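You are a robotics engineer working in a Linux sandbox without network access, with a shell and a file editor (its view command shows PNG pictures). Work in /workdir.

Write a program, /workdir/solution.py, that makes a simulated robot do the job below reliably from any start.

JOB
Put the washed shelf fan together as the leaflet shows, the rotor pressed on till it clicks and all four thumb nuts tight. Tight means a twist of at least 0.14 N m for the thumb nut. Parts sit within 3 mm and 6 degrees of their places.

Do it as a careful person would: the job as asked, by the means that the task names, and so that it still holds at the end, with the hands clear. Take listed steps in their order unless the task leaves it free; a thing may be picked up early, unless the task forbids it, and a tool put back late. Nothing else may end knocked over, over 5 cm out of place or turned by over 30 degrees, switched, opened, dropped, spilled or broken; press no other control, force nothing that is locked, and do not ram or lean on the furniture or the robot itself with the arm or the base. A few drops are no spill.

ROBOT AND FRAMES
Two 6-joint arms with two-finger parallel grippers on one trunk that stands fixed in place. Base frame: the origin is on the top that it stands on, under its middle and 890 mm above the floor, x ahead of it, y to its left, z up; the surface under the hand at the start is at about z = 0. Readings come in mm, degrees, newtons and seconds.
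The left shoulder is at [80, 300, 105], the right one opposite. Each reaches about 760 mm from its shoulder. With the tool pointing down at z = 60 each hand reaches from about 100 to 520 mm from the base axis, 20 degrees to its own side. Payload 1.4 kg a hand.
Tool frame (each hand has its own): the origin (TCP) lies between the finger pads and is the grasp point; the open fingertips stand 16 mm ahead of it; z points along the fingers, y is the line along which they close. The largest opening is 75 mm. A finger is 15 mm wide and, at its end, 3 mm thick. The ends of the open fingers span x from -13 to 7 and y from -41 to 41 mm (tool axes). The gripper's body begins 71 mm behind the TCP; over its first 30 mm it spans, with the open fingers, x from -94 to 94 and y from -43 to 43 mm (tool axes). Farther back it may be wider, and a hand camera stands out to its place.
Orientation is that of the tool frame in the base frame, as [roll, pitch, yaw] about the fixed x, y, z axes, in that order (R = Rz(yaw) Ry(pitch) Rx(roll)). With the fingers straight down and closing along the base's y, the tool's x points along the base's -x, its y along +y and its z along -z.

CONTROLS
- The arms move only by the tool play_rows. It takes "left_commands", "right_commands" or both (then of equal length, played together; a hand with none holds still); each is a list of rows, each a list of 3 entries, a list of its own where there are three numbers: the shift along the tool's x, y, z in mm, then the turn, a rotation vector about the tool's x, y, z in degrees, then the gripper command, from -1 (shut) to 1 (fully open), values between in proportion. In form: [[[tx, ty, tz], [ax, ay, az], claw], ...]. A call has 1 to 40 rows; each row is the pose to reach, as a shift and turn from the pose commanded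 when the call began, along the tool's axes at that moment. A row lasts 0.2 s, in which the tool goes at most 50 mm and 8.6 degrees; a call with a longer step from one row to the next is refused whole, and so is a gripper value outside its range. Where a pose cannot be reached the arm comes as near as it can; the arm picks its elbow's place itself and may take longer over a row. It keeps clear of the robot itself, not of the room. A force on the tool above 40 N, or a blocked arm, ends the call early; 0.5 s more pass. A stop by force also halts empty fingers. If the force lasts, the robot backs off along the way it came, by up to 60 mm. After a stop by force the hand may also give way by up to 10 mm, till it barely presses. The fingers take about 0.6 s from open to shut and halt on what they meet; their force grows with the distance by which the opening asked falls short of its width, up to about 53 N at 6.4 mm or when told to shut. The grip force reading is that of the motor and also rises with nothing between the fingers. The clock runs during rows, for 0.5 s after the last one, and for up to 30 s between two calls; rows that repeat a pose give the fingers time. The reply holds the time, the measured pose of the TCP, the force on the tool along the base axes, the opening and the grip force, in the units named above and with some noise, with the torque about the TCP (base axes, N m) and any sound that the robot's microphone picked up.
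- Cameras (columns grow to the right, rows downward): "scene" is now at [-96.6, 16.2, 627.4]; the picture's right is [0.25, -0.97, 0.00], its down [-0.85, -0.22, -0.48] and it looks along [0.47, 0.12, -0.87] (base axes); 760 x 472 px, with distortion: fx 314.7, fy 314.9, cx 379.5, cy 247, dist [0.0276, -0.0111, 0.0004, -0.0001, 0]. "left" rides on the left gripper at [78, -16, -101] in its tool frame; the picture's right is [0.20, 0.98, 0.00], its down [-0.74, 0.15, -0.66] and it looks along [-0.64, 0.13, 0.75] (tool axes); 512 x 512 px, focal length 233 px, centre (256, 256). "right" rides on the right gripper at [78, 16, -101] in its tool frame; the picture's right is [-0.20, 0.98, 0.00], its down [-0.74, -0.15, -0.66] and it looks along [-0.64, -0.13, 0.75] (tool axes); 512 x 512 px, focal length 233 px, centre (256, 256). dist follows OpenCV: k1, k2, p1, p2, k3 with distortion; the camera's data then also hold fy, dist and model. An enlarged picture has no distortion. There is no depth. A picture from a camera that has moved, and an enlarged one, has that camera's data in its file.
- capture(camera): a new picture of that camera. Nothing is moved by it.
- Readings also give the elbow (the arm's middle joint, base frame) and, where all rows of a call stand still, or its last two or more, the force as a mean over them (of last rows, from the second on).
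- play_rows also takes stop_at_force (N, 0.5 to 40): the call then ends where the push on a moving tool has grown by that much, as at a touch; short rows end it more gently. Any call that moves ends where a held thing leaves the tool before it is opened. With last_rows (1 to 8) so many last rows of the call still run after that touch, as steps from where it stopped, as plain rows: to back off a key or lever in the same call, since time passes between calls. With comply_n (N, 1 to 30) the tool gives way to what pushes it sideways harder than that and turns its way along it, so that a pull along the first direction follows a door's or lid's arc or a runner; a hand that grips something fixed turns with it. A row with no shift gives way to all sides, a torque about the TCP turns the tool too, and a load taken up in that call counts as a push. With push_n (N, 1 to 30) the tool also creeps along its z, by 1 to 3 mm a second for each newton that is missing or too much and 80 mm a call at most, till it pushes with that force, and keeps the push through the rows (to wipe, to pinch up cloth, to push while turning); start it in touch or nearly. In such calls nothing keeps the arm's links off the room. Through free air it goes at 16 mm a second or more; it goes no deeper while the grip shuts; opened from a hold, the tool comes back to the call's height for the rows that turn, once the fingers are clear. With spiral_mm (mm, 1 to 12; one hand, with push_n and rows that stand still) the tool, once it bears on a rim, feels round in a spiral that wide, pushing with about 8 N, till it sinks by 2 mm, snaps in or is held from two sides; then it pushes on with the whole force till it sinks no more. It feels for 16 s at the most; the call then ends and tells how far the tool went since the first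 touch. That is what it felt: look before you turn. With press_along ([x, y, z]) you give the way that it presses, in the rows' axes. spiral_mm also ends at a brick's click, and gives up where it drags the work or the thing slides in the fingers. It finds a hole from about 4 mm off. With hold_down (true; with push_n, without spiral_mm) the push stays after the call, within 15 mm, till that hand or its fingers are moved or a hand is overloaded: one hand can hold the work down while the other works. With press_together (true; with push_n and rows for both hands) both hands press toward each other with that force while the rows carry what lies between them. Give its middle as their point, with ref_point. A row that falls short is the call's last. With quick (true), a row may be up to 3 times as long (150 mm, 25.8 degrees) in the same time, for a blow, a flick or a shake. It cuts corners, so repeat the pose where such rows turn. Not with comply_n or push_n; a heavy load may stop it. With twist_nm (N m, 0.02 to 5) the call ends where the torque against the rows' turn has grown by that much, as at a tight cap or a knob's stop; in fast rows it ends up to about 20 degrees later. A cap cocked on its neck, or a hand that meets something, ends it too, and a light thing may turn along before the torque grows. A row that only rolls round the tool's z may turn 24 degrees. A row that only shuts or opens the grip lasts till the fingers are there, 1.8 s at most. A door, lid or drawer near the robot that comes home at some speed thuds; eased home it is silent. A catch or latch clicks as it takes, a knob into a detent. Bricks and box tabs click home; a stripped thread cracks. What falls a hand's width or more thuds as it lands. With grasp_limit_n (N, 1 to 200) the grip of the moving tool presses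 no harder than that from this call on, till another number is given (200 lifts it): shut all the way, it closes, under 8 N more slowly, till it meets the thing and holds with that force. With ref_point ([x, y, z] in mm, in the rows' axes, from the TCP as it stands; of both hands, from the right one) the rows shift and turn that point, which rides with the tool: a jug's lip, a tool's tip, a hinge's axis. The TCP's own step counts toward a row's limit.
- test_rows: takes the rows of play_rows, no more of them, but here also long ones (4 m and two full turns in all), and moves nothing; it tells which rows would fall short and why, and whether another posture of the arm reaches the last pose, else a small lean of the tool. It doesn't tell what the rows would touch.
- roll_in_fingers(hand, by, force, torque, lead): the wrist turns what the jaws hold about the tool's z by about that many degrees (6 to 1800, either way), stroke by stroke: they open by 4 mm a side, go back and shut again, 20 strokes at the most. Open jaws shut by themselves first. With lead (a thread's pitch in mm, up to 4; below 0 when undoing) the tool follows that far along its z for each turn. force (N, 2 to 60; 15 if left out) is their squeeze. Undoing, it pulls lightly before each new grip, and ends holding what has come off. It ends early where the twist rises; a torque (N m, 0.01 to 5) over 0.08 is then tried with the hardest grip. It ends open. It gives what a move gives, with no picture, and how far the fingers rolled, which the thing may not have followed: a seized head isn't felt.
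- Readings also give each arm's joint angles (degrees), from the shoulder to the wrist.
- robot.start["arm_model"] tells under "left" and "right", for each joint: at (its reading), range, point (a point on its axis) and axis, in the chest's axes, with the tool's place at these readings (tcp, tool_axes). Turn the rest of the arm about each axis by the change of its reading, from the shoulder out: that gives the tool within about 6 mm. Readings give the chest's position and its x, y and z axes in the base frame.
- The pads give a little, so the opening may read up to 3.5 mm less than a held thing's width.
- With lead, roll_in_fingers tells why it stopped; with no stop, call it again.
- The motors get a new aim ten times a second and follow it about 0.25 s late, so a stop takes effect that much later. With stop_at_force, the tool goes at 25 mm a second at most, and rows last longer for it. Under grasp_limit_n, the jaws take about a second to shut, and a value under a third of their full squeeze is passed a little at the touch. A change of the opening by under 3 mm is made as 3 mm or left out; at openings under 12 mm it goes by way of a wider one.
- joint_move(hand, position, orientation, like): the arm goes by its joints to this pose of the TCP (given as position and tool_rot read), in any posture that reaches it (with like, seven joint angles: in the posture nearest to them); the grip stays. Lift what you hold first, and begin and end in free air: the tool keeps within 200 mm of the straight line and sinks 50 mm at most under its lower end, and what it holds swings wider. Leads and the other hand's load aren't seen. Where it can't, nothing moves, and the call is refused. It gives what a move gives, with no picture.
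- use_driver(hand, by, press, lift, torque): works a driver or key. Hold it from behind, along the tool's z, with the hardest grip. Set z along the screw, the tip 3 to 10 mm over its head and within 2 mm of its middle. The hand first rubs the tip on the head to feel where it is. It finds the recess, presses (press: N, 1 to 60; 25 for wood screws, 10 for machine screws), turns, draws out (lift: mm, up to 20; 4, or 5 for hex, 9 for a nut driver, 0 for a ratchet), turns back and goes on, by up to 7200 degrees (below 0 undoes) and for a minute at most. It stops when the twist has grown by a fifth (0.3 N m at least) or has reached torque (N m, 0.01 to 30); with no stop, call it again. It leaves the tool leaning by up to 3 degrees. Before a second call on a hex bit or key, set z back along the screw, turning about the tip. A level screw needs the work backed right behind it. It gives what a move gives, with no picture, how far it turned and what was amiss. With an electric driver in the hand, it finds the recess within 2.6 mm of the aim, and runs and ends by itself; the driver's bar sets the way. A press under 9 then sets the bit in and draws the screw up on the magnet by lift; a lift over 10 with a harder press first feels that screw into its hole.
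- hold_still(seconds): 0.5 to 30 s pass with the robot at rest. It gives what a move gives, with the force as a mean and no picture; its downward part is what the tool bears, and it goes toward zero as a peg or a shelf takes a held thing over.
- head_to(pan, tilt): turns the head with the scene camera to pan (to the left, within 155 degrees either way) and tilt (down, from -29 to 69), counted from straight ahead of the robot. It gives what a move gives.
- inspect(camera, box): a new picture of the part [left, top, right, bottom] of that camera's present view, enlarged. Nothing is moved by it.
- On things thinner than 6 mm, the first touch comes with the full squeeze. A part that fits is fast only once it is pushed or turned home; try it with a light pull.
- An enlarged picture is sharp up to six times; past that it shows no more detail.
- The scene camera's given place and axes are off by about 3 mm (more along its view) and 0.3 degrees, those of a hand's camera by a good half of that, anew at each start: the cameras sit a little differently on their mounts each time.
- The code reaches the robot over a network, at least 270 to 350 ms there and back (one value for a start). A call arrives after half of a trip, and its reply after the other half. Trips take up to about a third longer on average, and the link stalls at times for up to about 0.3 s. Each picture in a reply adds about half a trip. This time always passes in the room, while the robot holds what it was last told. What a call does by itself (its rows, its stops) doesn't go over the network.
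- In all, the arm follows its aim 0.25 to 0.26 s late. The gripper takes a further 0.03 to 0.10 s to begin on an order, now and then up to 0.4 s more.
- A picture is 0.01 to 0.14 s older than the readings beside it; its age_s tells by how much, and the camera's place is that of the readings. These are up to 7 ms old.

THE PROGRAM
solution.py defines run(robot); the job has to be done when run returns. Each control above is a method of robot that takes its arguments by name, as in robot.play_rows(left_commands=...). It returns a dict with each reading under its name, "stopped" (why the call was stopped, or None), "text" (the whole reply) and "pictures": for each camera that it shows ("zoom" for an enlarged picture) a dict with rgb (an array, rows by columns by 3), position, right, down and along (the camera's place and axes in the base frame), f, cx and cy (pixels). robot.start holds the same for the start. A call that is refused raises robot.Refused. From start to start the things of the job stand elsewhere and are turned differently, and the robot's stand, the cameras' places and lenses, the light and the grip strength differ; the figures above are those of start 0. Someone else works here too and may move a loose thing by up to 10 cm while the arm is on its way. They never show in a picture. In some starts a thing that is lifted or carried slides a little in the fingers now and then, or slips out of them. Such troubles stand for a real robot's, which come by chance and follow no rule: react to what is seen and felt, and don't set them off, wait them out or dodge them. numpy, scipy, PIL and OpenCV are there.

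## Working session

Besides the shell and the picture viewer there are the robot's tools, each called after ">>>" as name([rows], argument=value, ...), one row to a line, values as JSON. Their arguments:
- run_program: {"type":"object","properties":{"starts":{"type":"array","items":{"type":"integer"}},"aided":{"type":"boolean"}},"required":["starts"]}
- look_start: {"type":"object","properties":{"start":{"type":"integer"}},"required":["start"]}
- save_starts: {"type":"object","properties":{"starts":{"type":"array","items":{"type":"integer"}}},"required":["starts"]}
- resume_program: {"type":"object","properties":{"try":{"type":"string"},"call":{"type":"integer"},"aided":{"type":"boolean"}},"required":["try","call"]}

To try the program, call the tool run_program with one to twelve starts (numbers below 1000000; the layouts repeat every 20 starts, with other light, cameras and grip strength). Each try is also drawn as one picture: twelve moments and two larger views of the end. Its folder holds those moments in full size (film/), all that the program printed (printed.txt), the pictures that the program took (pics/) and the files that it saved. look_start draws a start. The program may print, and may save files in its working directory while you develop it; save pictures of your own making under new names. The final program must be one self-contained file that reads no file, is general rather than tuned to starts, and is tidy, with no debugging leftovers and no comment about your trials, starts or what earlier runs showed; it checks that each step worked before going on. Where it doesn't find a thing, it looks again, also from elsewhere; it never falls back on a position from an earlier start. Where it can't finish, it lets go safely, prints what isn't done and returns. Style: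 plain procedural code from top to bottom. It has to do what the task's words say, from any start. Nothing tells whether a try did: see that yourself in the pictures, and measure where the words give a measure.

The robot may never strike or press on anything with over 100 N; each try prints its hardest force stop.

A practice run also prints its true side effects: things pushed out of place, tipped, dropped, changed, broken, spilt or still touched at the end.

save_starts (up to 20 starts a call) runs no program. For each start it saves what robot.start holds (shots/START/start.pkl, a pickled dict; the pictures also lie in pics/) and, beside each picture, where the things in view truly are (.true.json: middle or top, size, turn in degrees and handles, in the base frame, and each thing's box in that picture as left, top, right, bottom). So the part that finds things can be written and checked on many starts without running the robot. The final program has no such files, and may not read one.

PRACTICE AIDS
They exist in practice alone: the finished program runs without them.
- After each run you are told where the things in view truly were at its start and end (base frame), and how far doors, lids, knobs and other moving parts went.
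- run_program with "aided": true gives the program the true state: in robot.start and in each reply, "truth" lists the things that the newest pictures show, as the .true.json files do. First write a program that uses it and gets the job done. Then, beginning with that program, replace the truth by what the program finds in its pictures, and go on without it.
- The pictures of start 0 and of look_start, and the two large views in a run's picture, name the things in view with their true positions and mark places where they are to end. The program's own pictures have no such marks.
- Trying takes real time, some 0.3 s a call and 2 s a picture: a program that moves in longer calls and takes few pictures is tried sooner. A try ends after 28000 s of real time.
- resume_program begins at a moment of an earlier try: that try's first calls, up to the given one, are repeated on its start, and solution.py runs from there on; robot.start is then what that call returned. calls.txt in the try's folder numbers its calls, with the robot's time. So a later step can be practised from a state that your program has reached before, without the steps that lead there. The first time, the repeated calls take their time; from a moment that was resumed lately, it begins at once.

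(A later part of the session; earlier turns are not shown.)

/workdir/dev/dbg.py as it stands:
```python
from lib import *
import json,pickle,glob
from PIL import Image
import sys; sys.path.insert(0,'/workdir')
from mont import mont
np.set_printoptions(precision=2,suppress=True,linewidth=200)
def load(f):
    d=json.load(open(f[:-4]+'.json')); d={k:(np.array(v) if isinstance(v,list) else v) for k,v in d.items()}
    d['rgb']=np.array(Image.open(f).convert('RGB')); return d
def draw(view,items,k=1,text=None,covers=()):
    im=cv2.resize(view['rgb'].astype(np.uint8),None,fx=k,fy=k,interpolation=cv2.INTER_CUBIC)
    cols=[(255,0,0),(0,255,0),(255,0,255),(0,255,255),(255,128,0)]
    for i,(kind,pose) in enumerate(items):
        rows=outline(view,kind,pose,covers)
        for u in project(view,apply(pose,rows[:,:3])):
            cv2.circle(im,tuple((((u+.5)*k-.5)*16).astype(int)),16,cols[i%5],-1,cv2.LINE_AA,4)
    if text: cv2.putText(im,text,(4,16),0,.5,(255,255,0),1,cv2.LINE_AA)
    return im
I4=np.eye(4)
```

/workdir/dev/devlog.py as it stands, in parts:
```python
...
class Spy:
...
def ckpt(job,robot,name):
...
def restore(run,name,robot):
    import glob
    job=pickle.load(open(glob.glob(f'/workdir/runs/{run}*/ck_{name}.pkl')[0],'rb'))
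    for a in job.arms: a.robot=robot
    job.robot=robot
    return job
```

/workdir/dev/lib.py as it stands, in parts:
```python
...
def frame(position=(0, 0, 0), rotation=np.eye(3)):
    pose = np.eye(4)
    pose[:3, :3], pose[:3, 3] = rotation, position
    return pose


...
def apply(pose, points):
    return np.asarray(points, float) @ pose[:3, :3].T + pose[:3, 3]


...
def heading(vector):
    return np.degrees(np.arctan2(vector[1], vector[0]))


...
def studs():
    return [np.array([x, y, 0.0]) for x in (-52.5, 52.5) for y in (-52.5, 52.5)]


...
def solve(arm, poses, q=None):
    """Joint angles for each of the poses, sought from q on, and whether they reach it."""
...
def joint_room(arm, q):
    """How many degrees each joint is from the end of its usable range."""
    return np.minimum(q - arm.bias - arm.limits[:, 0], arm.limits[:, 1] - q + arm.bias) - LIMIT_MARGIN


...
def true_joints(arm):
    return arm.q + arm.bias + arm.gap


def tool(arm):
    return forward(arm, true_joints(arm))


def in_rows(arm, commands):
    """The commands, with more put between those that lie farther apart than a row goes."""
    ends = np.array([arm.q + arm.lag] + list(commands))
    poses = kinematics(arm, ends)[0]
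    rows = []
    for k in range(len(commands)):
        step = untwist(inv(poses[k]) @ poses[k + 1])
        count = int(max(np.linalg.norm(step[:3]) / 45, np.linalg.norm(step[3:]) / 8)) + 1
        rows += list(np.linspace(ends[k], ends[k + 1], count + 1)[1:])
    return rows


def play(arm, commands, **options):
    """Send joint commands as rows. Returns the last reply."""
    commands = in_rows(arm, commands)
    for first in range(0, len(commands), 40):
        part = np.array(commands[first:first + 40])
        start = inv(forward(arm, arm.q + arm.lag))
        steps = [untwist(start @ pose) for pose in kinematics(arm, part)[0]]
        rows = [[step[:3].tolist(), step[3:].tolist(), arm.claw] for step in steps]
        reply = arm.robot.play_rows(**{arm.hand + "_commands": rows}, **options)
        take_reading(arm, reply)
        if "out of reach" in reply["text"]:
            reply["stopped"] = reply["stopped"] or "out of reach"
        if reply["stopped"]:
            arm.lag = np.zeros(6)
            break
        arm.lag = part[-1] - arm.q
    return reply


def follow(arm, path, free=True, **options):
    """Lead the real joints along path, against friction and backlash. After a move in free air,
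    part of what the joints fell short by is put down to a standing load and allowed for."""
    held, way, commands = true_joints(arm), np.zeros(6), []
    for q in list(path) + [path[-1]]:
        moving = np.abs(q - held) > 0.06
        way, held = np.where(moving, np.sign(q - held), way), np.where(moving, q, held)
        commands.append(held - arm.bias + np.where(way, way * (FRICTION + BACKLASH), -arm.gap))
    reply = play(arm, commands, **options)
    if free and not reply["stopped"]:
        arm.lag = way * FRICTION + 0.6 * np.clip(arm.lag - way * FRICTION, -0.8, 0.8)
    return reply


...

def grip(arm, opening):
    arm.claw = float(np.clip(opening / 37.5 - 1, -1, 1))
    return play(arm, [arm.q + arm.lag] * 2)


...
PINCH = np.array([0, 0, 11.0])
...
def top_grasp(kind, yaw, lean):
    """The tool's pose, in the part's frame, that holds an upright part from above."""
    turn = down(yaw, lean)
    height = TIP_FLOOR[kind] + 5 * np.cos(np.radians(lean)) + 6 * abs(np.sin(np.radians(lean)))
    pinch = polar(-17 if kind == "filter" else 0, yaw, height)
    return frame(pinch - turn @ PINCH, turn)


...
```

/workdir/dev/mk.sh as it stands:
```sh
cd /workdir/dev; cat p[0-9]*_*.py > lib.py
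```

```bash
cd /workdir/runs; ls 015_start0; cat 015_start0/printed.txt | cut -c1-220 | tail -70; grep -n "roll" -A12 014_start0/printed.txt | cut -c1-250 | head -60
```

```text
calls.txt
film
film.png
pics
printed.txt
solution.py
shut 323.4 pinch [ 0.1  -0.11 64.07] yaw 100.0 F [ 1.  -2.9  0.9] T [0.07, 0.0, -0.03] w 19.6 13.6 lag [-0.21 -0.66  0.44 -0.38  0.25  0.19]
turn 329.8 pinch [-0.85 -3.59 64.96] yaw -99.4 F [ 1.2 -2.5  2.5] T [0.0, 0.08, 0.0] w 19.6 13.9 lag [ 0.07 -0.41  0.53  0.25  0.5  -0.92]
open 331.2 pinch [-1.18 -2.88 64.91] yaw -99.6 F [ 0.1 -0.2  0.5] T [0.01, 0.03, 0.03] w 39.6 0.0 lag [ 0.11 -0.42  0.52  0.05  0.5  -0.77]
   truth [([238.0, 23.0, 73.0], -39.0, 0)]
back 338.2 pinch [-0.5  -0.71 61.64] yaw 100.1 F [ 1.8 -3.1  0.2] T [0.09, 0.01, 0.0] w 39.6 0.1 lag [-0.28 -0.71  0.21 -0.09  0.26  0.09]
shut 340.8 pinch [-0.19 -0.29 61.96] yaw 100.3 F [ 1.  -1.7  0. ] T [0.07, -0.01, -0.03] w 19.4 13.4 lag [-0.25 -0.63  0.21 -0.16  0.15 -0.07]
turn 347.4 pinch [-0.41 -2.98 63.21] yaw -99.4 F [ 1.6 -2.4  1.6] T [-0.02, 0.08, 0.05] w 19.2 13.4 lag [ 0.17 -0.75  0.64  0.07  0.51 -0.79]
open 348.8 pinch [-0.4  -2.65 62.44] yaw -99.9 F [ 1.1 -2.1  1.7] T [-0.01, 0.02, 0.07] w 40.3 0.1 lag [ 0.16 -0.76  0.45  0.14  0.43 -0.4 ]
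   truth [([238.0, 23.0, 72.0], 127.0, 0)]
back 355.9 pinch [-0.09 -0.01 61.76] yaw 100.1 F [ 1.2 -1.3 -0.1] T [-0.01, -0.04, -0.04] w 40.3 0.1 lag [-0.23 -0.61  0.17 -0.1   0.2   0.15]
shut 358.5 pinch [ 0.3   0.5  61.86] yaw 100.4 F [ 0.6 -2.6  0.8] T [0.07, -0.01, -0.04] w 19.5 13.5 lag [-0.13 -0.52  0.08 -0.09  0.19 -0.05]
turn 365.1 pinch [-0.9  -3.23 63.27] yaw -99.7 F [ 0.9 -2.5  2.2] T [0.1, 0.09, 0.09] w 19.5 12.9 lag [ 0.15 -0.53  0.48  0.18  0.64 -0.54]
open 366.4 pinch [-1.53 -2.19 61.93] yaw -99.8 F [ 1.5 -1.7  0. ] T [0.01, 0.04, 0.04] w 39.5 0.1 lag [ 0.12 -0.48  0.13  0.29  0.63 -0.45]
   truth [([238.0, 23.0, 72.0], -74.0, 0)]
back 373.5 pinch [-0.44 -0.23 62.24] yaw 100.1 F [ 1.7 -2.9  0.1] T [-0.02, 0.02, -0.03] w 39.5 0.1 lag [-0.21 -0.64  0.31 -0.26  0.33  0.16]
shut 376.1 pinch [ 0.09  0.14 62.83] yaw 100.4 F [ 1.9 -1.6  0.8] T [0.06, 0.0, -0.04] w 19.6 13.5 lag [-0.11 -0.39  0.13 -0.13  0.31 -0.04]
turn 385.5 pinch [ 0.58 -2.82 63.53] yaw -99.4 F [ 1.7 -1.8  1. ] T [-0.01, 0.05, 0.03] w 19.2 13.5 lag [ 0.13 -0.49  0.5   0.28  0.29 -0.92]
open 386.9 pinch [-0.03 -2.4  63.16] yaw -99.9 F [ 0.3 -0.6  0.3] T [-0.04, 0.01, 0.05] w 40.3 0.1 lag [ 0.24 -0.59  0.56 -0.02  0.41 -0.4 ]
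   truth [([238.0, 23.0, 71.0], -176.0, 0)]
back 393.9 pinch [ 0.65  0.34 60.26] yaw 100.0 F [ 0.6 -2.5  0. ] T [0.03, -0.02, -0.01] w 40.3 0.0 lag [-0.14 -0.72  0.21 -0.09  0.21  0.3 ]
shut 396.5 pinch [ 0.8   0.75 60.48] yaw 100.3 F [ 2.1 -2.2  0.4] T [0.07, 0.0, -0.04] w 19.4 12.9 lag [-0.21 -0.59  0.12 -0.12  0.09 -0.06]
turn 406.7 pinch [-0.45 -3.4  62.02] yaw -99.5 F [ 2.6 -3.5  0.9] T [0.07, 0.13, 0.0] w 19.4 13.5 lag [ 0.02 -0.72  0.56  0.23  0.04 -0.93]
open 408.1 pinch [-0.49 -3.42 61.91] yaw -99.7 F [ 1.3 -2.9  1.4] T [-0.03, -0.04, 0.02] w 40.4 0.1 lag [ 0.03 -0.7   0.52  0.25  0.06 -0.72]
   truth [([238.0, 23.0, 71.0], -179.0, 0)]
back 415.1 pinch [-0.1  -0.21 61.45] yaw 99.9 F [ 1.2 -0.9  0.9] T [0.02, 0.04, 0.01] w 40.4 0.1 lag [-0.24 -0.64  0.32 -0.23  0.21  0.26]
shut 417.7 pinch [ 0.68  0.7  61.97] yaw 100.3 F [ 0.5 -1.5  1.3] T [0.02, -0.03, 0.0] w 19.2 12.8 lag [-0.04 -0.5   0.28 -0.31  0.2   0.06]
turn 427.5 pinch [ 0.58 -2.91 62.32] yaw -99.5 F [ 1.2 -2.4  1.7] T [0.04, 0.07, 0.08] w 19.5 14.2 lag [ 0.13 -0.51  0.43  0.36  0.11 -0.83]
open 428.9 pinch [ 0.19 -2.48 61.88] yaw -99.5 F [ 1.8 -2.5  0. ] T [0.03, 0.01, 0.02] w 39.5 0.1 lag [ 0.03 -0.58  0.4   0.27 -0.01 -0.9 ]
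   truth [([238.0, 23.0, 71.0], 180.0, 0)]
back 435.9 pinch [-1.27 -0.76 60.53] yaw 99.8 F [ 1.2 -2.1  1.1] T [0.04, -0.01, -0.03] w 39.5 0.1 lag [-0.34 -0.55  0.14 -0.07  0.07  0.21]
shut 438.5 pinch [-0.98 -0.96 60.5 ] yaw 100.3 F [ 0.3 -2.5 -0.4] T [0.08, -0.03, 0.0] w 19.4 14.4 lag [-0.29 -0.52  0.09 -0.01  0.14 -0.25]
turn 447.9 pinch [ 0.68 -2.66 61.36] yaw -99.4 F [ 1.7 -2.5  0.9] T [-0.02, 0.01, 0.05] w 19.5 15.0 lag [ 0.09 -0.68  0.49  0.28  0.18 -0.94]
open 449.3 pinch [-0.03 -1.35 60.31] yaw -99.8 F [ 0.4 -3.3  0.7] T [-0.02, 0.01, 0.08] w 39.5 0.0 lag [ 0.13 -0.43 -0.04  0.45  0.21 -0.5 ]
   truth [([238.0, 23.0, 71.0], 178.0, 0)]
back 456.3 pinch [ 0.27 -0.31 60.12] yaw 100.1 F [ 1.6 -1.4  1.1] T [0.0, -0.01, -0.03] w 39.5 0.0 lag [-0.19 -0.66  0.27 -0.15  0.05  0.18]
shut 458.9 pinch [ 0.04  0.21 60.15] yaw 100.1 F [ 0.4 -1.8 -1.4] T [0.04, 0.0, -0.06] w 19.2 14.6 lag [-0.16 -0.64  0.26 -0.25  0.06  0.22]
turn 468.8 pinch [ 0.68 -2.67 60.55] yaw -99.3 F [ 2.1 -1.9  1.3] T [-0.02, 0.03, 0.1] w 19.5 16.1 lag [ 0.09 -0.61  0.31  0.5   0.18 -1.05]
open 470.2 pinch [ 0.23 -1.07 59.83] yaw -99.6 F [ 1.  -2.1  1. ] T [-0.02, 0.01, 0.0] w 39.5 0.1 lag [ 0.14 -0.43 -0.09  0.5   0.09 -0.68]
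   truth [([238.0, 23.0, 71.0], 177.0, 0)]
back 477.2 pinch [-0.94 -0.9  61.19] yaw 99.9 F [ 0.8 -1.1  0.3] T [0.03, 0.04, -0.05] w 39.5 0.0 lag [-0.23 -0.57  0.27 -0.18  0.01  0.25]
shut 479.8 pinch [-0.44 -0.69 61.08] yaw 100.4 F [ 0.  -1.7  0.3] T [0.07, 0.06, -0.02] w 19.2 12.5 lag [-0.15 -0.5   0.17 -0.12 -0.02 -0.17]
turn 490.0 pinch [ 0.92 -2.27 60.78] yaw -99.5 F [-0.5 -0.1 -0.8] T [-0.01, 0.03, 0.06] w 19.6 14.3 lag [ 0.06 -0.51  0.21  0.5  -0.01 -0.86]
open 491.4 pinch [ 0.82 -2.47 60.78] yaw -99.5 F [ 0.4 -0.7  0.1] T [-0.02, -0.03, 0.03] w 39.6 0.1 lag [ 0.03 -0.54  0.25  0.5  -0.01 -0.9 ]
   truth [([238.0, 23.0, 71.0], 176.0, 0)]
back 498.4 pinch [-0.01 -1.44 60.88] yaw 100.2 F [ 1.4 -2.5  1. ] T [0.04, 0.02, -0.01] w 39.6 0.0 lag [-0.26 -0.72  0.44 -0.25 -0.12  0.05]
shut 501.1 pinch [-0.44 -0.41 60.12] yaw 100.4 F [ 1.1 -1.5  0.8] T [0.05, 0.07, 0.02] w 19.2 14.1 lag [-0.21 -0.57  0.09 -0.14 -0.13 -0.09]
turn 511.6 pinch [ 0.75 -2.55 60.86] yaw -99.1 F [ 1.3 -2.6  1.7] T [0.07, 0.09, 0.12] w 19.6 16.2 lag [ 0.16 -0.71  0.52  0.29  0.26 -1.18]
open 513.0 pinch [ 0.97 -2.5  60.86] yaw -99.4 F [ 1.  -1.8 -0.1] T [-0.04, 0.03, 0.06] w 39.6 0.0 lag [ 0.17 -0.68  0.47  0.3   0.19 -0.86]
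   truth [([238.0, 23.0, 71.0], 174.0, 0)]
back 520.1 pinch [ 0.01  0.96 58.3 ] yaw 100.2 F [ 1.4 -1.1  0.3] T [0.01, 0.02, 0.0] w 39.6 0.0 lag [-0.23 -0.54 -0.09  0.1  -0.12  0.1 ]
shut 522.8 pinch [ 0.27  0.67 58.18] yaw 100.2 F [-0.3  0.5 -0.5] T [-0.05, -0.06, -0.03] w 19.2 12.0 lag [-0.23 -0.53 -0.13  0.23 -0.12  0.09]
turn 533.8 pinch [ 0.29 -2.95 60.  ] yaw -99.2 F [ 1.2 -2.8  1.4] T [0.03, 0.08, 0.09] w 19.6 13.7 lag [ 0.23 -0.76  0.44  0.39  0.14 -0.93]
open 535.1 pinch [-0.66 -1.18 60.02] yaw -99.6 F [ 1.6 -0.6 -0.1] T [-0.06, 0.0, 0.04] w 39.6 0.0 lag [ 0.2  -0.76  0.46 -0.14  0.13 -0.63]
   truth [([238.0, 23.0, 71.0], 173.0, 0)]
back 542.2 pinch [ 0.62 -0.6  59.88] yaw 99.8 F [ 2.1 -2.1  0.5] T [0.01, -0.01, -0.04] w 39.6 0.0 lag [-0.31 -0.86  0.52 -0.32  0.03  0.2 ]
shut 544.8 pinch [ 0.1   0.22 60.02] yaw 99.8 F [ 0.7 -3.3  1. ] T [0.09, 0.04, -0.03] w 19.2 14.4 lag [-0.29 -0.74  0.42 -0.43  0.03  0.23]
turn 555.8 pinch [-0.27 -3.06 60.74] yaw -99.1 F [ 1.7 -2.   0.2] T [0.06, 0.06, 0.13] w 19.6 15.6 lag [ 0.06 -0.81  0.66  0.15  0.01 -1.29]
open 557.2 pinch [-0.85 -1.84 60.4 ] yaw -99.2 F [ 1.4 -1.7 -0.2] T [0.03, -0.01, 0.06] w 39.6 0.0 lag [ 0.09 -0.61  0.34  0.17  0.01 -1.15]
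   truth [([238.0, 23.0, 71.0], 172.0, 0)]
back 564.2 pinch [ 1.42 -0.   60.47] yaw 99.7 F [ 1.6 -2.1  1.9] T [0.01, 0.02, -0.03] w 39.6 0.1 lag [-0.13 -0.93  0.67 -0.47  0.16  0.44]
shut 566.8 pinch [ 1.    1.09 60.91] yaw 100.1 F [ 2.8 -2.9  0.2] T [0.11, 0.09, -0.05] w 19.2 13.9 lag [-0.2  -0.51  0.27 -0.38  0.04  0.07]
turn 576.2 pinch [-0.22 -3.14 61.4 ] yaw -99.1 F [ 0.7 -1.9  1.5] T [0.06, 0.07, 0.07] w 19.6 15.7 lag [ 0.02 -0.42  0.31  0.51 -0.07 -1.24]
open 577.6 pinch [-0.43 -2.78 60.92] yaw -99.4 F [ 2.  -2.4  0.6] T [-0.05, 0.0, 0.08] w 39.6 0.1 lag [ 0.04 -0.42  0.2   0.51 -0.05 -1.02]
   truth [([238.0, 23.0, 71.0], 171.0, 0)]
back 584.7 pinch [-0.95  0.98 59.59] yaw 100.1 F [ 0.9 -2.3  0.8] T [0.03, 0.04, 0.02] w 39.6 0.1 lag [-0.27 -0.33 -0.18  0.1   0.14  0.11]
shut 587.5 pinch [ 0.17  0.76 59.25] yaw 100.3 F [ 0.3 -0.3 -1. ] T [-0.02, -0.04, -0.09] w 19.4 14.0 lag [-0.15 -0.31 -0.29  0.39  0.13  0.02]
turn 597.5 pinch [ 0.08 -3.01 60.34] yaw -99.2 F [ 1.  -3.6  0.7] T [0.02, 0.07, 0.12] w 19.5 15.5 lag [ 0.17 -1.03  0.85 -0.04  0.11 -1.07]
open 598.9 pinch [ 0.11 -3.21 60.33] yaw -99.4 F [ 1.2 -2.9 -0.2] T [-0.01, -0.04, 0.06] w 39.5 0.1 lag [ 0.21 -1.05  0.87 -0.06  0.13 -0.84]
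   truth [([238.0, 23.0, 71.0], 170.0, 0)]
back 605.9 pinch [-0.45 -0.56 58.84] yaw 100.1 F [ 1.3 -2.8  0. ] T [0.04, -0.04, 0.01] w 39.5 0.0 lag [-0.27 -0.77  0.22 -0.11  0.26  0.11]
133:   [116 roll_in_fingers t=252.9] None ['fingers rolled: 127.0', 'strokes: 5']
134-clock: 252.9
135-left_position: [229.1, 5.4, 91.9]
136-left_tool_rot: [175.2, -0.1, -3.3]
137-left_ft_force: [0.1, 1.4, -0.4]
138-left_mean force: [-0.42, 1.14, -0.25]
139-left_wrist_torque: [0.07, 0.02, -0.01]
140-left_width: 75.0
141-left_gripper_force: 0.1
142-left_joint angles: [65.7, 6.6, 0.0, 105.3, 63.8, 87.9, -117.5]
143-left_elbow: [80.9, 254.0, 367.1]
144-right_position: [327.0, -302.9, 398.3]
145-right_tool_rot: [178.9, 56.1, 179.0]
--
156:fingers rolled: 127.0
157-strokes: 5
158:roll [   1.62    4.73    2.28   -1.58    2.58 -120.7 ] [ 0.1  1.4 -0.4] 75.0
159:   [118 roll_in_fingers t=316.9] None ['fingers rolled: 2.0', 'strokes: 2']
160-clock: 316.9
161-left_position: [229.3, 5.7, 87.1]
162-left_tool_rot: [174.9, -0.2, -3.2]
163-left_ft_force: [0.1, 1.4, 0.8]
164-left_mean force: [-0.15, 0.48, 0.26]
165-left_wrist_torque: [0.02, -0.01, -0.02]
166-left_width: 74.6
167-left_gripper_force: 0.1
168-left_joint angles: [65.6, 6.4, 0.0, 106.7, 62.3, 87.8, -117.5]
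169-left_elbow: [79.8, 255.0, 367.1]
170-right_position: [326.9, -302.9, 398.3]
171-right_tool_rot: [178.9, 56.1, 179.0]
--
182:fingers rolled: 2.0
183-strokes: 2
184:roll [   1.78    4.68   -2.58   -1.4     2.92 -120.66] [0.1 1.4 0.8] 74.6
185-   fit 37 filter+guard+housing+nest 0.42 [ 3.   -4.4   1.58  2.19 -0.74  0.6 ]
186-False [-0.46  2.05 -1.4   2.83  2.88  1.57]
187-   fit 38 nut 0.30 [ 3.28 -1.85 -1.21 -1.43 -1.13 -0.  ]
188-seated [ -56.14   53.44   49.79   -1.9     1.84 -164.98]
```

View /workdir/start0/pics/000_scene.png

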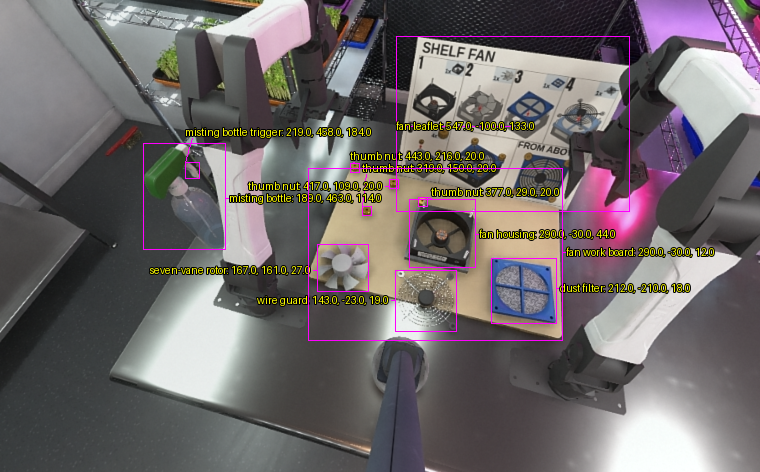

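```bash
cd /workdir/runs; sed -n 112,200p 015_start0/calls.txt | cut -c1-200; head -60 015_start0/printed.txt | cut -c1-200 | grep -v "^back\|^open"
```

```text
112 178.7 s play_rows
113 180.0 s play_rows
114 181.4 s play_rows
115 182.6 s play_rows
116 182.9 s inspect
117 184.2 s play_rows
118 188.4 s play_rows
119 189.9 s play_rows
120 190.1 s inspect
121 196.9 s play_rows
122 199.5 s play_rows
123 206.1 s play_rows
124 207.5 s play_rows
125 207.7 s inspect
126 214.5 s play_rows
127 217.1 s play_rows
128 223.7 s play_rows
129 225.1 s play_rows
130 225.3 s inspect
131 232.1 s play_rows
132 234.7 s play_rows
133 241.2 s play_rows
134 242.7 s play_rows
135 243.0 s inspect
136 249.7 s play_rows
137 252.3 s play_rows
138 258.9 s play_rows
139 260.3 s play_rows
140 260.6 s inspect
141 267.4 s play_rows
142 270.0 s play_rows
143 276.6 s play_rows
144 278.0 s play_rows
145 278.2 s inspect
146 285.0 s play_rows
147 287.8 s play_rows
148 294.4 s play_rows
149 295.8 s play_rows
150 296.0 s inspect
151 302.8 s play_rows
152 305.4 s play_rows
153 312.4 s play_rows
154 313.8 s play_rows
155 314.1 s inspect
156 320.8 s play_rows
157 323.4 s play_rows
158 329.8 s play_rows
159 331.2 s play_rows
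160 331.5 s inspect
161 338.2 s play_rows
162 340.8 s play_rows
163 347.4 s play_rows
164 348.8 s play_rows
165 349.1 s inspect
166 355.9 s play_rows
167 358.5 s play_rows
168 365.1 s play_rows
169 366.4 s play_rows
170 366.7 s inspect
171 373.5 s play_rows
172 376.1 s play_rows
173 385.5 s play_rows
174 386.9 s play_rows
175 387.1 s inspect
176 393.9 s play_rows
177 396.5 s play_rows
178 406.7 s play_rows
179 408.1 s play_rows
180 408.4 s inspect
181 415.1 s play_rows
182 417.7 s play_rows
183 427.5 s play_rows
184 428.9 s play_rows
185 429.2 s inspect
186 435.9 s play_rows
187 438.5 s play_rows
188 447.9 s play_rows
189 449.3 s play_rows
190 449.6 s inspect
191 456.3 s play_rows
192 458.9 s play_rows
193 468.8 s play_rows
194 470.2 s play_rows
195 470.4 s inspect
196 477.2 s play_rows
197 479.8 s play_rows
198 490.0 s play_rows
199 491.4 s play_rows
200 491.7 s inspect
   truth [([238.0, 23.0, 77.0], -165.0, 0)]
shut 184.2 pinch [-1.66  1.98 70.57] yaw -2.8 F [-1.   0.9 -0.2] T [0.01, -0.08, 0.02] w 19.1 18.2 lag [-0.02 -0.12  0.2  -0.18  0.09 -0.02]
turn 188.4 pinch [ 3.31 -1.87 71.69] yaw -99.8 F [-0.7  0.7  0.5] T [0.01, -0.04, 0.0] w 19.1 18.5 lag [ 0.29 -0.2   0.88 -0.18 -0.35 -0.32]
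   truth [([238.0, 23.0, 76.0], 98.0, 0)]
shut 199.5 pinch [-0.37 -0.86 68.  ] yaw 100.2 F [ 1.4 -1.8  0.6] T [0.07, 0.05, -0.03] w 19.6 13.8 lag [-0.25 -0.51  0.4  -0.56  0.    0.08]
turn 206.1 pinch [ 0.13 -3.47 69.23] yaw -100.0 F [ 0.7 -1.7  2.1] T [0.11, 0.08, 0.05] w 19.6 13.3 lag [ 0.03 -0.55  0.97 -0.26  0.32 -0.42]
   truth [([238.0, 23.0, 76.0], -102.0, 0)]
shut 217.1 pinch [ 0.16 -0.45 66.06] yaw 100.1 F [ 1.  -1.7 -0.4] T [0.04, 0.03, -0.04] w 19.5 14.0 lag [-0.31 -0.54  0.2  -0.24 -0.13 -0.04]
turn 223.7 pinch [ 0.04 -3.53 67.1 ] yaw -99.7 F [ 0.4 -2.9  2.3] T [-0.01, 0.02, 0.06] w 19.2 13.1 lag [ 0.16 -0.74  0.86 -0.07  0.17 -0.5 ]
   truth [([238.0, 23.0, 75.0], 67.0, 0)]
shut 234.7 pinch [ 1.47  0.73 64.72] yaw 100.0 F [ 0.4 -1.5 -0.4] T [0.06, 0.08, -0.08] w 19.5 14.2 lag [-0.2  -0.72  0.33 -0.35  0.03  0.22]
turn 241.2 pinch [-2.06 -4.53 66.4 ] yaw -99.9 F [ 0.8 -3.3  2.3] T [0.09, 0.11, 0.03] w 19.5 13.0 lag [-0.02 -0.46  0.51  0.27  0.59 -0.53]
   truth [([238.0, 23.0, 75.0], -134.0, 0)]
shut 252.3 pinch [ 0.58  0.43 65.06] yaw 100.1 F [-0.7 -1.8  0.1] T [0.02, -0.06, -0.05] w 19.6 14.4 lag [-0.15 -0.42  0.06  0.05  0.15  0.22]
turn 258.9 pinch [-0.74 -3.9  66.25] yaw -99.6 F [ 1.5 -2.6  3. ] T [0.1, 0.12, 0.03] w 19.2 12.3 lag [ 0.07 -0.47  0.53  0.29  0.28 -0.72]
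   truth [([238.0, 23.0, 74.0], 36.0, 0)]
shut 270.0 pinch [ 0.36 -0.26 64.13] yaw 100.2 F [ 1.  -1.9  0.2] T [0.05, 0.02, -0.02] w 19.6 10.0 lag [-0.15 -0.5   0.1   0.07  0.24  0.08]
turn 276.6 pinch [-0.84 -3.74 65.6 ] yaw -100.0 F [ 1.6 -3.5  0.3] T [0.07, 0.11, 0.06] w 19.6 9.8 lag [ 0.02 -0.67  0.7   0.    0.44 -0.34]
   truth [([238.0, 23.0, 74.0], -166.0, 0)]
shut 287.8 pinch [ 0.21  0.06 62.96] yaw 99.7 F [ 0.8 -2.3  0.2] T [0.04, 0.03, -0.02] w 19.6 13.9 lag [-0.19 -0.59  0.11  0.08  0.22  0.42]
turn 294.4 pinch [-0.86 -3.56 64.56] yaw -99.8 F [ 0.5 -1.9  1.3] T [-0.03, 0.05, 0.05] w 19.5 13.4 lag [ 0.08 -0.49  0.36  0.37  0.51 -0.5 ]
   truth [([238.0, 23.0, 73.0], -1.0, 0)]
shut 305.4 pinch [ 0.2   0.28 62.97] yaw 99.9 F [ 1.3 -2.1  0.5] T [0.07, -0.03, -0.02] w 19.2 12.7 lag [-0.17 -0.64  0.19 -0.1   0.21  0.33]
turn 312.4 pinch [-1.06 -3.63 64.5 ] yaw -99.6 F [ 1.3 -2.6  0.8] T [0.09, 0.15, 0.04] w 19.2 13.2 lag [ 0.03 -0.68  0.67  0.07  0.49 -0.74]
   truth [([238.0, 23.0, 73.0], 159.0, 0)]
shut 323.4 pinch [ 0.1  -0.11 64.07] yaw 100.0 F [ 1.  -2.9  0.9] T [0.07, 0.0, -0.03] w 19.6 13.6 lag [-0.21 -0.66  0.44 -0.38  0.25  0.19]
turn 329.8 pinch [-0.85 -3.59 64.96] yaw -99.4 F [ 1.2 -2.5  2.5] T [0.0, 0.08, 0.0] w 19.6 13.9 lag [ 0.07 -0.41  0.53  0.25  0.5  -0.92]
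   truth [([238.0, 23.0, 73.0], -39.0, 0)]
shut 340.8 pinch [-0.19 -0.29 61.96] yaw 100.3 F [ 1.  -1.7  0. ] T [0.07, -0.01, -0.03] w 19.4 13.4 lag [-0.25 -0.63  0.21 -0.16  0.15 -0.07]
turn 347.4 pinch [-0.41 -2.98 63.21] yaw -99.4 F [ 1.6 -2.4  1.6] T [-0.02, 0.08, 0.05] w 19.2 13.4 lag [ 0.17 -0.75  0.64  0.07  0.51 -0.79]
   truth [([238.0, 23.0, 72.0], 127.0, 0)]
shut 358.5 pinch [ 0.3   0.5  61.86] yaw 100.4 F [ 0.6 -2.6  0.8] T [0.07, -0.01, -0.04] w 19.5 13.5 lag [-0.13 -0.52  0.08 -0.09  0.19 -0.05]
turn 365.1 pinch [-0.9  -3.23 63.27] yaw -99.7 F [ 0.9 -2.5  2.2] T [0.1, 0.09, 0.09] w 19.5 12.9 lag [ 0.15 -0.53  0.48  0.18  0.64 -0.54]
   truth [([238.0, 23.0, 72.0], -74.0, 0)]
shut 376.1 pinch [ 0.09  0.14 62.83] yaw 100.4 F [ 1.9 -1.6  0.8] T [0.06, 0.0, -0.04] w 19.6 13.5 lag [-0.11 -0.39  0.13 -0.13  0.31 -0.04]
turn 385.5 pinch [ 0.58 -2.82 63.53] yaw -99.4 F [ 1.7 -1.8  1. ] T [-0.01, 0.05, 0.03] w 19.2 13.5 lag [ 0.13 -0.49  0.5   0.28  0.29 -0.92]
   truth [([238.0, 23.0, 71.0], -176.0, 0)]
```

```bash
cd /workdir/runs; for d in 009_start0 010_start0 010_start3 011_start0 012_start0 013_start0 014_start0 015_start0; do echo $d $(stat -c %y $d/solution.py | cut -c12-19) $(ls -t $d/pics | tail -1 | xargs -I{} stat -c %y $d/pics/{} | cut -c12-19) $(stat -c %y $d/calls.txt | cut -c12-19) $(tail -1 $d/calls.txt) $(ls $d/pics | wc -l); done; ls -l --time-style=full-iso 014_start0/fits | awk '{print $7,$9}' | cut -c1-8,19- | head -50; nproc; free -g
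```

```text
009_start0 09:11:28 00:00:00 00:00:00 48 88.6 s inspect 36
010_start0 09:16:25 00:00:00 00:00:00 202 236.5 s play_rows 6
010_start3 09:16:27 00:00:00 00:00:00 202 245.0 s play_rows 6
011_start0 09:23:06 00:00:00 00:00:00 74 101.3 s play_rows 6
012_start0 09:26:31 00:00:00 00:00:00 69 69.0 s play_rows 6
013_start0 09:30:12 00:00:00 00:00:00 91 156.6 s play_rows 38
014_start0 09:39:39 00:00:00 00:00:00 123 329.2 s play_rows 72
015_start0 09:53:10 00:00:00 00:00:00 226 605.9 s play_rows 46
 
09:39:40 001_finger.jpg
09:39:40 002_finger.jpg
09:39:51 003_housing+nest.jpg
09:40:03 004_housing+nest.jpg
09:40:08 005_housing+nest.jpg
09:40:14 006_rotor.jpg
09:40:20 007_rotor.jpg
09:40:30 008_rotor.jpg
09:40:38 009_rotor.jpg
09:40:48 010_rotor.jpg
09:42:18 011_housing+nest.jpg
09:42:18 012_rotor.jpg
09:42:26 013_housing+nest.jpg
09:42:31 014_filter.jpg
09:42:36 015_filter.jpg
09:42:40 016_filter.jpg
09:42:49 017_filter.jpg
09:42:59 018_filter.jpg
09:43:28 019_housing+nest.jpg
09:43:29 020_filter.jpg
09:43:35 021_filter+housing+nest.jpg
09:43:40 022_guard.jpg
09:43:47 023_guard.jpg
09:43:53 024_guard.jpg
09:44:02 025_guard.jpg
09:44:11 026_guard.jpg
09:44:33 027_filter+housing+nest.jpg
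09:44:33 028_guard.jpg
09:44:45 029_filter+guard+housing+nest.jpg
09:44:50 030_nut.jpg
09:44:53 031_nut.jpg
09:45:00 032_nut.jpg
09:45:09 033_nut.jpg
09:45:18 034_nut.jpg
09:45:18 035_filter+guard+housing+nest.jpg
09:45:21 036_nut.jpg
09:50:30 037_filter+guard+housing+nest.jpg
09:50:30 038_nut.jpg
2
               total        used        free      shared  buff/cache   available
Mem:               3           0           3           0           0           3
Swap:              0           0           0
```

```bash
cd /workdir/dev; python - <<'E'
s=open('p4_arm.py').read()
s=s.replace('''def in_rows(arm, commands):
    """The commands, with more put between those that lie farther apart than a row goes."""''','''def in_rows(arm, commands, pace):
    """The commands, with more put between those that lie farther apart than a row goes."""''')
s=s.replace("np.linalg.norm(step[3:]) / 8)) + 1\n        rows","np.linalg.norm(step[3:]) / 8) / pace) + 1\n        rows")
s=s.replace("commands = in_rows(arm, commands)\n","commands = in_rows(arm, commands, 3 if options.get(\"quick\") else 1)\n")
s=s.replace('''def follow(arm, path, free=True, **options):
    """Lead the real joints along path, against friction and backlash. After a move in free air,
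    part of what the joints fell short by is put down to a standing load and allowed for."""
    held, way, commands = true_joints(arm), np.zeros(6), []
''','''def set_claw(arm, opening):
    arm.claw = float(np.clip(opening / 37.5 - 1, -1, 1))


def follow(arm, path, free=True, opening=None, **options):
    """Lead the real joints along path, against friction and backlash; the fingers first go to the
    opening, if one is given. After a move in free air, part of what the joints fell short by is put
    down to a standing load and allowed for."""
    held, way, commands = true_joints(arm), np.zeros(6), []
    if opening is not None:
        set_claw(arm, opening)
        commands.append(arm.q + arm.lag)
''')
s=s.replace('''def grip(arm, opening):
    arm.claw = float(np.clip(opening / 37.5 - 1, -1, 1))
    return play(arm, [arm.q + arm.lag] * 2)''','''def grip(arm, opening, **options):
    set_claw(arm, opening)
    return play(arm, [arm.q + arm.lag] * 2, **options)''')
open('p4_arm.py','w').write(s)
E
sh mk.sh
cat > ../solution.py <<'E'
import sys; sys.path.insert(0,'/workdir/dev')
import devlog
from lib import *
import lib, pickle
def run(robot):
    robot=devlog.Spy(robot)
    job=devlog.restore('014','on',robot)
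    a=job.arms[0]; part=a.held
    stud=apply(job.housing,studs()[1])
    az=heading(stud-a.points[0])
    def yaw(): return heading(tool(a)[:3,1])-90-az
    def rep(tag,r):
        T=tool(a); print(tag,r['clock'],'pinch',apply(T,PINCH)-stud,'yaw',round(yaw(),1),'F',a.force,'T',r['left_wrist_torque'],'w',a.width,r['left_gripper_force'],'lag6 %.2f'%a.lag[5])
    def pose(yaw,h): return frame(stud+Z*h)@top_grasp('nut',az+yaw,0)
    def arc(y0,y1,h,step=7.5):
        ys=np.linspace(y0,y1,int(abs(y1-y0)/step)+2)[1:]
        q,ok=solve(a,[pose(y,h) for y in ys]); assert ok.all() and joint_room(a,q).min()>0,(joint_room(a,q).min(0))
        return list(q)
    def truth():
        r=robot.inspect(camera='left',box=[156,156,356,356])
        print('   truth',[(t['centre'],t['yaw'],t['tilt']) for t in r['truth'] if 'nut' in t['name'] and t['centre'][2]>50])
        return r
    h=57.5
    for k in range(15):
        r=follow(a,arc(yaw(),-100,h,20),free=False,opening=0,twist_nm=0.1,grasp_limit_n=20,quick=True); rep('turn',r)
        stopped=r['stopped']
        h=max(51.5,h-.45)
        end=stopped and k>8 or k==14
        r=follow(a,arc(yaw(),40 if end else 100,h,20),opening=34,quick=True); rep('back',r)
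        if k%3==0 or stopped or k>9: truth()
        if end: break
    devlog.ckpt(job,robot,'seated')
    for force in (20,30,40,200):
        r=grip(a,0,grasp_limit_n=force); rep('shut %d'%force,r)
        y=yaw()
        for d in (2,4,6,9,12,16,22,30,45):
            r=follow(a,arc(y-d+1,y-d,h),free=False); rep('  by %d'%d,r)
        truth()
        r=follow(a,arc(yaw(),40,h,20),opening=34,quick=True); rep('back',r)
        truth()
E
```

```text
(no output)
```

>>> resume_program(try="014_start0", call=115, aided=true)

```text
start 0: the program ran to its end; ended at 351 s after 82 calls; force stops 0; side effects: none; picture: runs/016_start0/film.png
truly, at the start (base frame, mm): dust filter middle [212.0, -210.0, 18.0], turned -86.0 degrees; wire guard middle [143.0, -23.0, 19.0], turned 101.0 degrees; seven-vane rotor middle [167.0, 161.0, 27.0], turned 45.0 degrees; thumb nut middle [319.0, 150.0, 20.0], turned -132.0 degrees; thumb nut middle [443.0, 216.0, 20.0], turned -31.0 degrees; thumb nut middle [377.0, 29.0, 20.0], turned -171.0 degrees; thumb nut middle [417.0, 109.0, 20.0], turned -126.0 degrees; fan leaflet middle [547.0, -100.0, 133.0], turned -90.0 degrees; misting bottle trigger middle [219.0, 458.0, 184.0], turned to -0.0 degrees (shut 0.0, open 20.0); misting bottle middle [189.0, 463.0, 114.0], turned 170.0 degrees; fan housing middle [290.0, -30.0, 44.0], turned -90.0 degrees; fan work board middle [290.0, -30.0, 12.0], turned -90.0 degrees
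truly, at the end (base frame, mm): dust filter middle [290.0, -31.0, 56.0], turned -91.0 degrees; wire guard middle [291.0, -30.0, 69.0], turned 89.0 degrees; thumb nut middle [238.0, 23.0, 71.0], turned 148.0 degrees; thumb nut middle [443.0, 216.0, 20.0], turned -31.0 degrees; thumb nut middle [377.0, 29.0, 20.0], turned -171.0 degrees; thumb nut middle [417.0, 109.0, 20.0], turned -126.0 degrees; fan housing middle [290.0, -30.0, 44.0], turned -91.0 degrees; fan work board middle [290.0, -30.0, 12.0], turned -90.0 degrees; fan leaflet middle [547.0, -100.0, 133.0], turned -90.0 degrees; misting bottle middle [189.0, 463.0, 114.0], turned 170.0 degrees; misting bottle trigger middle [219.0, 458.0, 184.0], turned to -0.0 degrees (shut 0.0, open 20.0)
truly, parts that move: misting bottle trigger turns from 0 (shut) to 20 (open) degrees: -0 at the start, -0 to -0 on the way, -0 at the end
.6 pinch [-0.22 -0.27 60.9 ] yaw 39.7 F [-0.9  2.   0.4] T [-0.08, 0.03, 0.13] w 19.2 36.7 lag6 -1.45
  by 4 323.8 pinch [-0.64 -0.43 60.88] yaw 37.6 F [0.  2.1 0.2] T [0.05, -0.02, 0.11] w 19.1 35.7 lag6 -1.30
  by 6 325.0 pinch [-0.57 -0.31 60.98] yaw 35.4 F [ 0.6 -0.1  1.5] T [0.07, 0.03, 0.09] w 19.0 35.0 lag6 -1.22
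  by 9 326.2 pinch [-0.64 -0.46 60.64] yaw 32.4 F [-1.6  1.8 -0.2] T [0.04, -0.04, 0.13] w 18.9 34.8 lag6 -1.07
  by 12 327.4 pinch [-0.25 -0.02 60.64] yaw 29.9 F [-2.1  2.4 -0.5] T [0.17, -0.05, 0.13] w 18.8 34.9 lag6 -1.44
  by 16 328.6 pinch [-0.37 -0.21 60.64] yaw 26.5 F [-2.2  1.2 -0.4] T [0.22, -0.03, 0.2] w 19.0 34.5 lag6 -2.04
  by 22 329.9 pinch [-0.43 -0.19 60.7 ] yaw 20.6 F [-1.7  1.7  0.9] T [0.09, -0.01, 0.28] w 19.1 36.1 lag6 -2.24
  by 30 331.2 pinch [-0.63 -0.07 60.63] yaw 12.0 F [-2.4  3.  -1.1] T [0.07, -0.1, 0.25] w 19.2 36.4 lag6 -1.72
  by 45 332.7 pinch [-0.41 -0.46 61.08] yaw -3.2 F [ 0.9 -4.1  1.6] T [0.1, -0.07, 0.2] w 18.9 35.1 lag6 -1.48
   truth [([238.0, 23.0, 71.0], 163.0, 0)]
back 335.2 pinch [ 0.58  0.32 60.48] yaw 40.1 F [ 2.6 -1.4  0.9] T [0.01, -0.03, -0.06] w 33.9 0.1 lag6 0.22
   truth [([238.0, 23.0, 71.0], 163.0, 0)]
shut 200 337.0 pinch [ 0.54  0.13 60.35] yaw 40.3 F [ 1.4 -3.5  1. ] T [0.17, 0.02, -0.05] w 19.2 53.3 lag6 0.07
  by 2 338.1 pinch [ 0.08  0.02 59.87] yaw 39.9 F [0.4 1.3 0.7] T [0.16, 0.02, 0.15] w 19.2 53.4 lag6 -1.53
  by 4 339.4 pinch [-0.06  0.03 59.83] yaw 38.3 F [-1.   2.1  0.1] T [0.2, 0.03, 0.17] w 19.2 52.8 lag6 -1.86
  by 6 340.5 pinch [-0.23  0.08 59.86] yaw 35.9 F [-1.4  1.5  0.3] T [0.14, -0.01, 0.18] w 19.1 53.5 lag6 -1.82
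  by 9 341.8 pinch [-0.57 -0.21 59.74] yaw 32.9 F [-0.9  1.7  0. ] T [0.15, -0.03, 0.15] w 19.0 52.9 lag6 -1.59
  by 12 342.9 pinch [-0.25 -0.26 59.77] yaw 29.5 F [-1.5  3.1  0.2] T [0.06, -0.04, 0.18] w 18.9 52.9 lag6 -1.34
  by 16 344.1 pinch [ 0.07 -0.22 59.81] yaw 25.9 F [-1.2  2.5  0.3] T [0.17, 0.02, 0.17] w 18.7 52.8 lag6 -1.70
  by 22 345.6 pinch [-0.14 -0.38 59.98] yaw 20.9 F [-0.9  2.3 -0.8] T [0.23, 0.02, 0.31] w 18.7 53.2 lag6 -2.58
  by 30 346.7 pinch [-0.09 -0.98 59.94] yaw 13.3 F [-1.6  2.6 -0.2] T [0.16, -0.08, 0.33] w 18.8 53.0 lag6 -3.01
  by 45 348.1 pinch [ 0.19 -1.46 60.73] yaw -2.2 F [ 1.2 -1.9  0. ] T [0.1, -0.12, 0.35] w 19.1 53.2 lag6 -2.62
   truth [([238.0, 23.0, 71.0], 148.0, 0)]
back 350.6 pinch [-1.61  0.3  60.41] yaw 40.1 F [ 0.1 -1.5  0.8] T [0.03, 0.0, -0.02] w 34.1 0.1 lag6 0.08
   truth [([238.0, 23.0, 71.0], 148.0, 0)]
```

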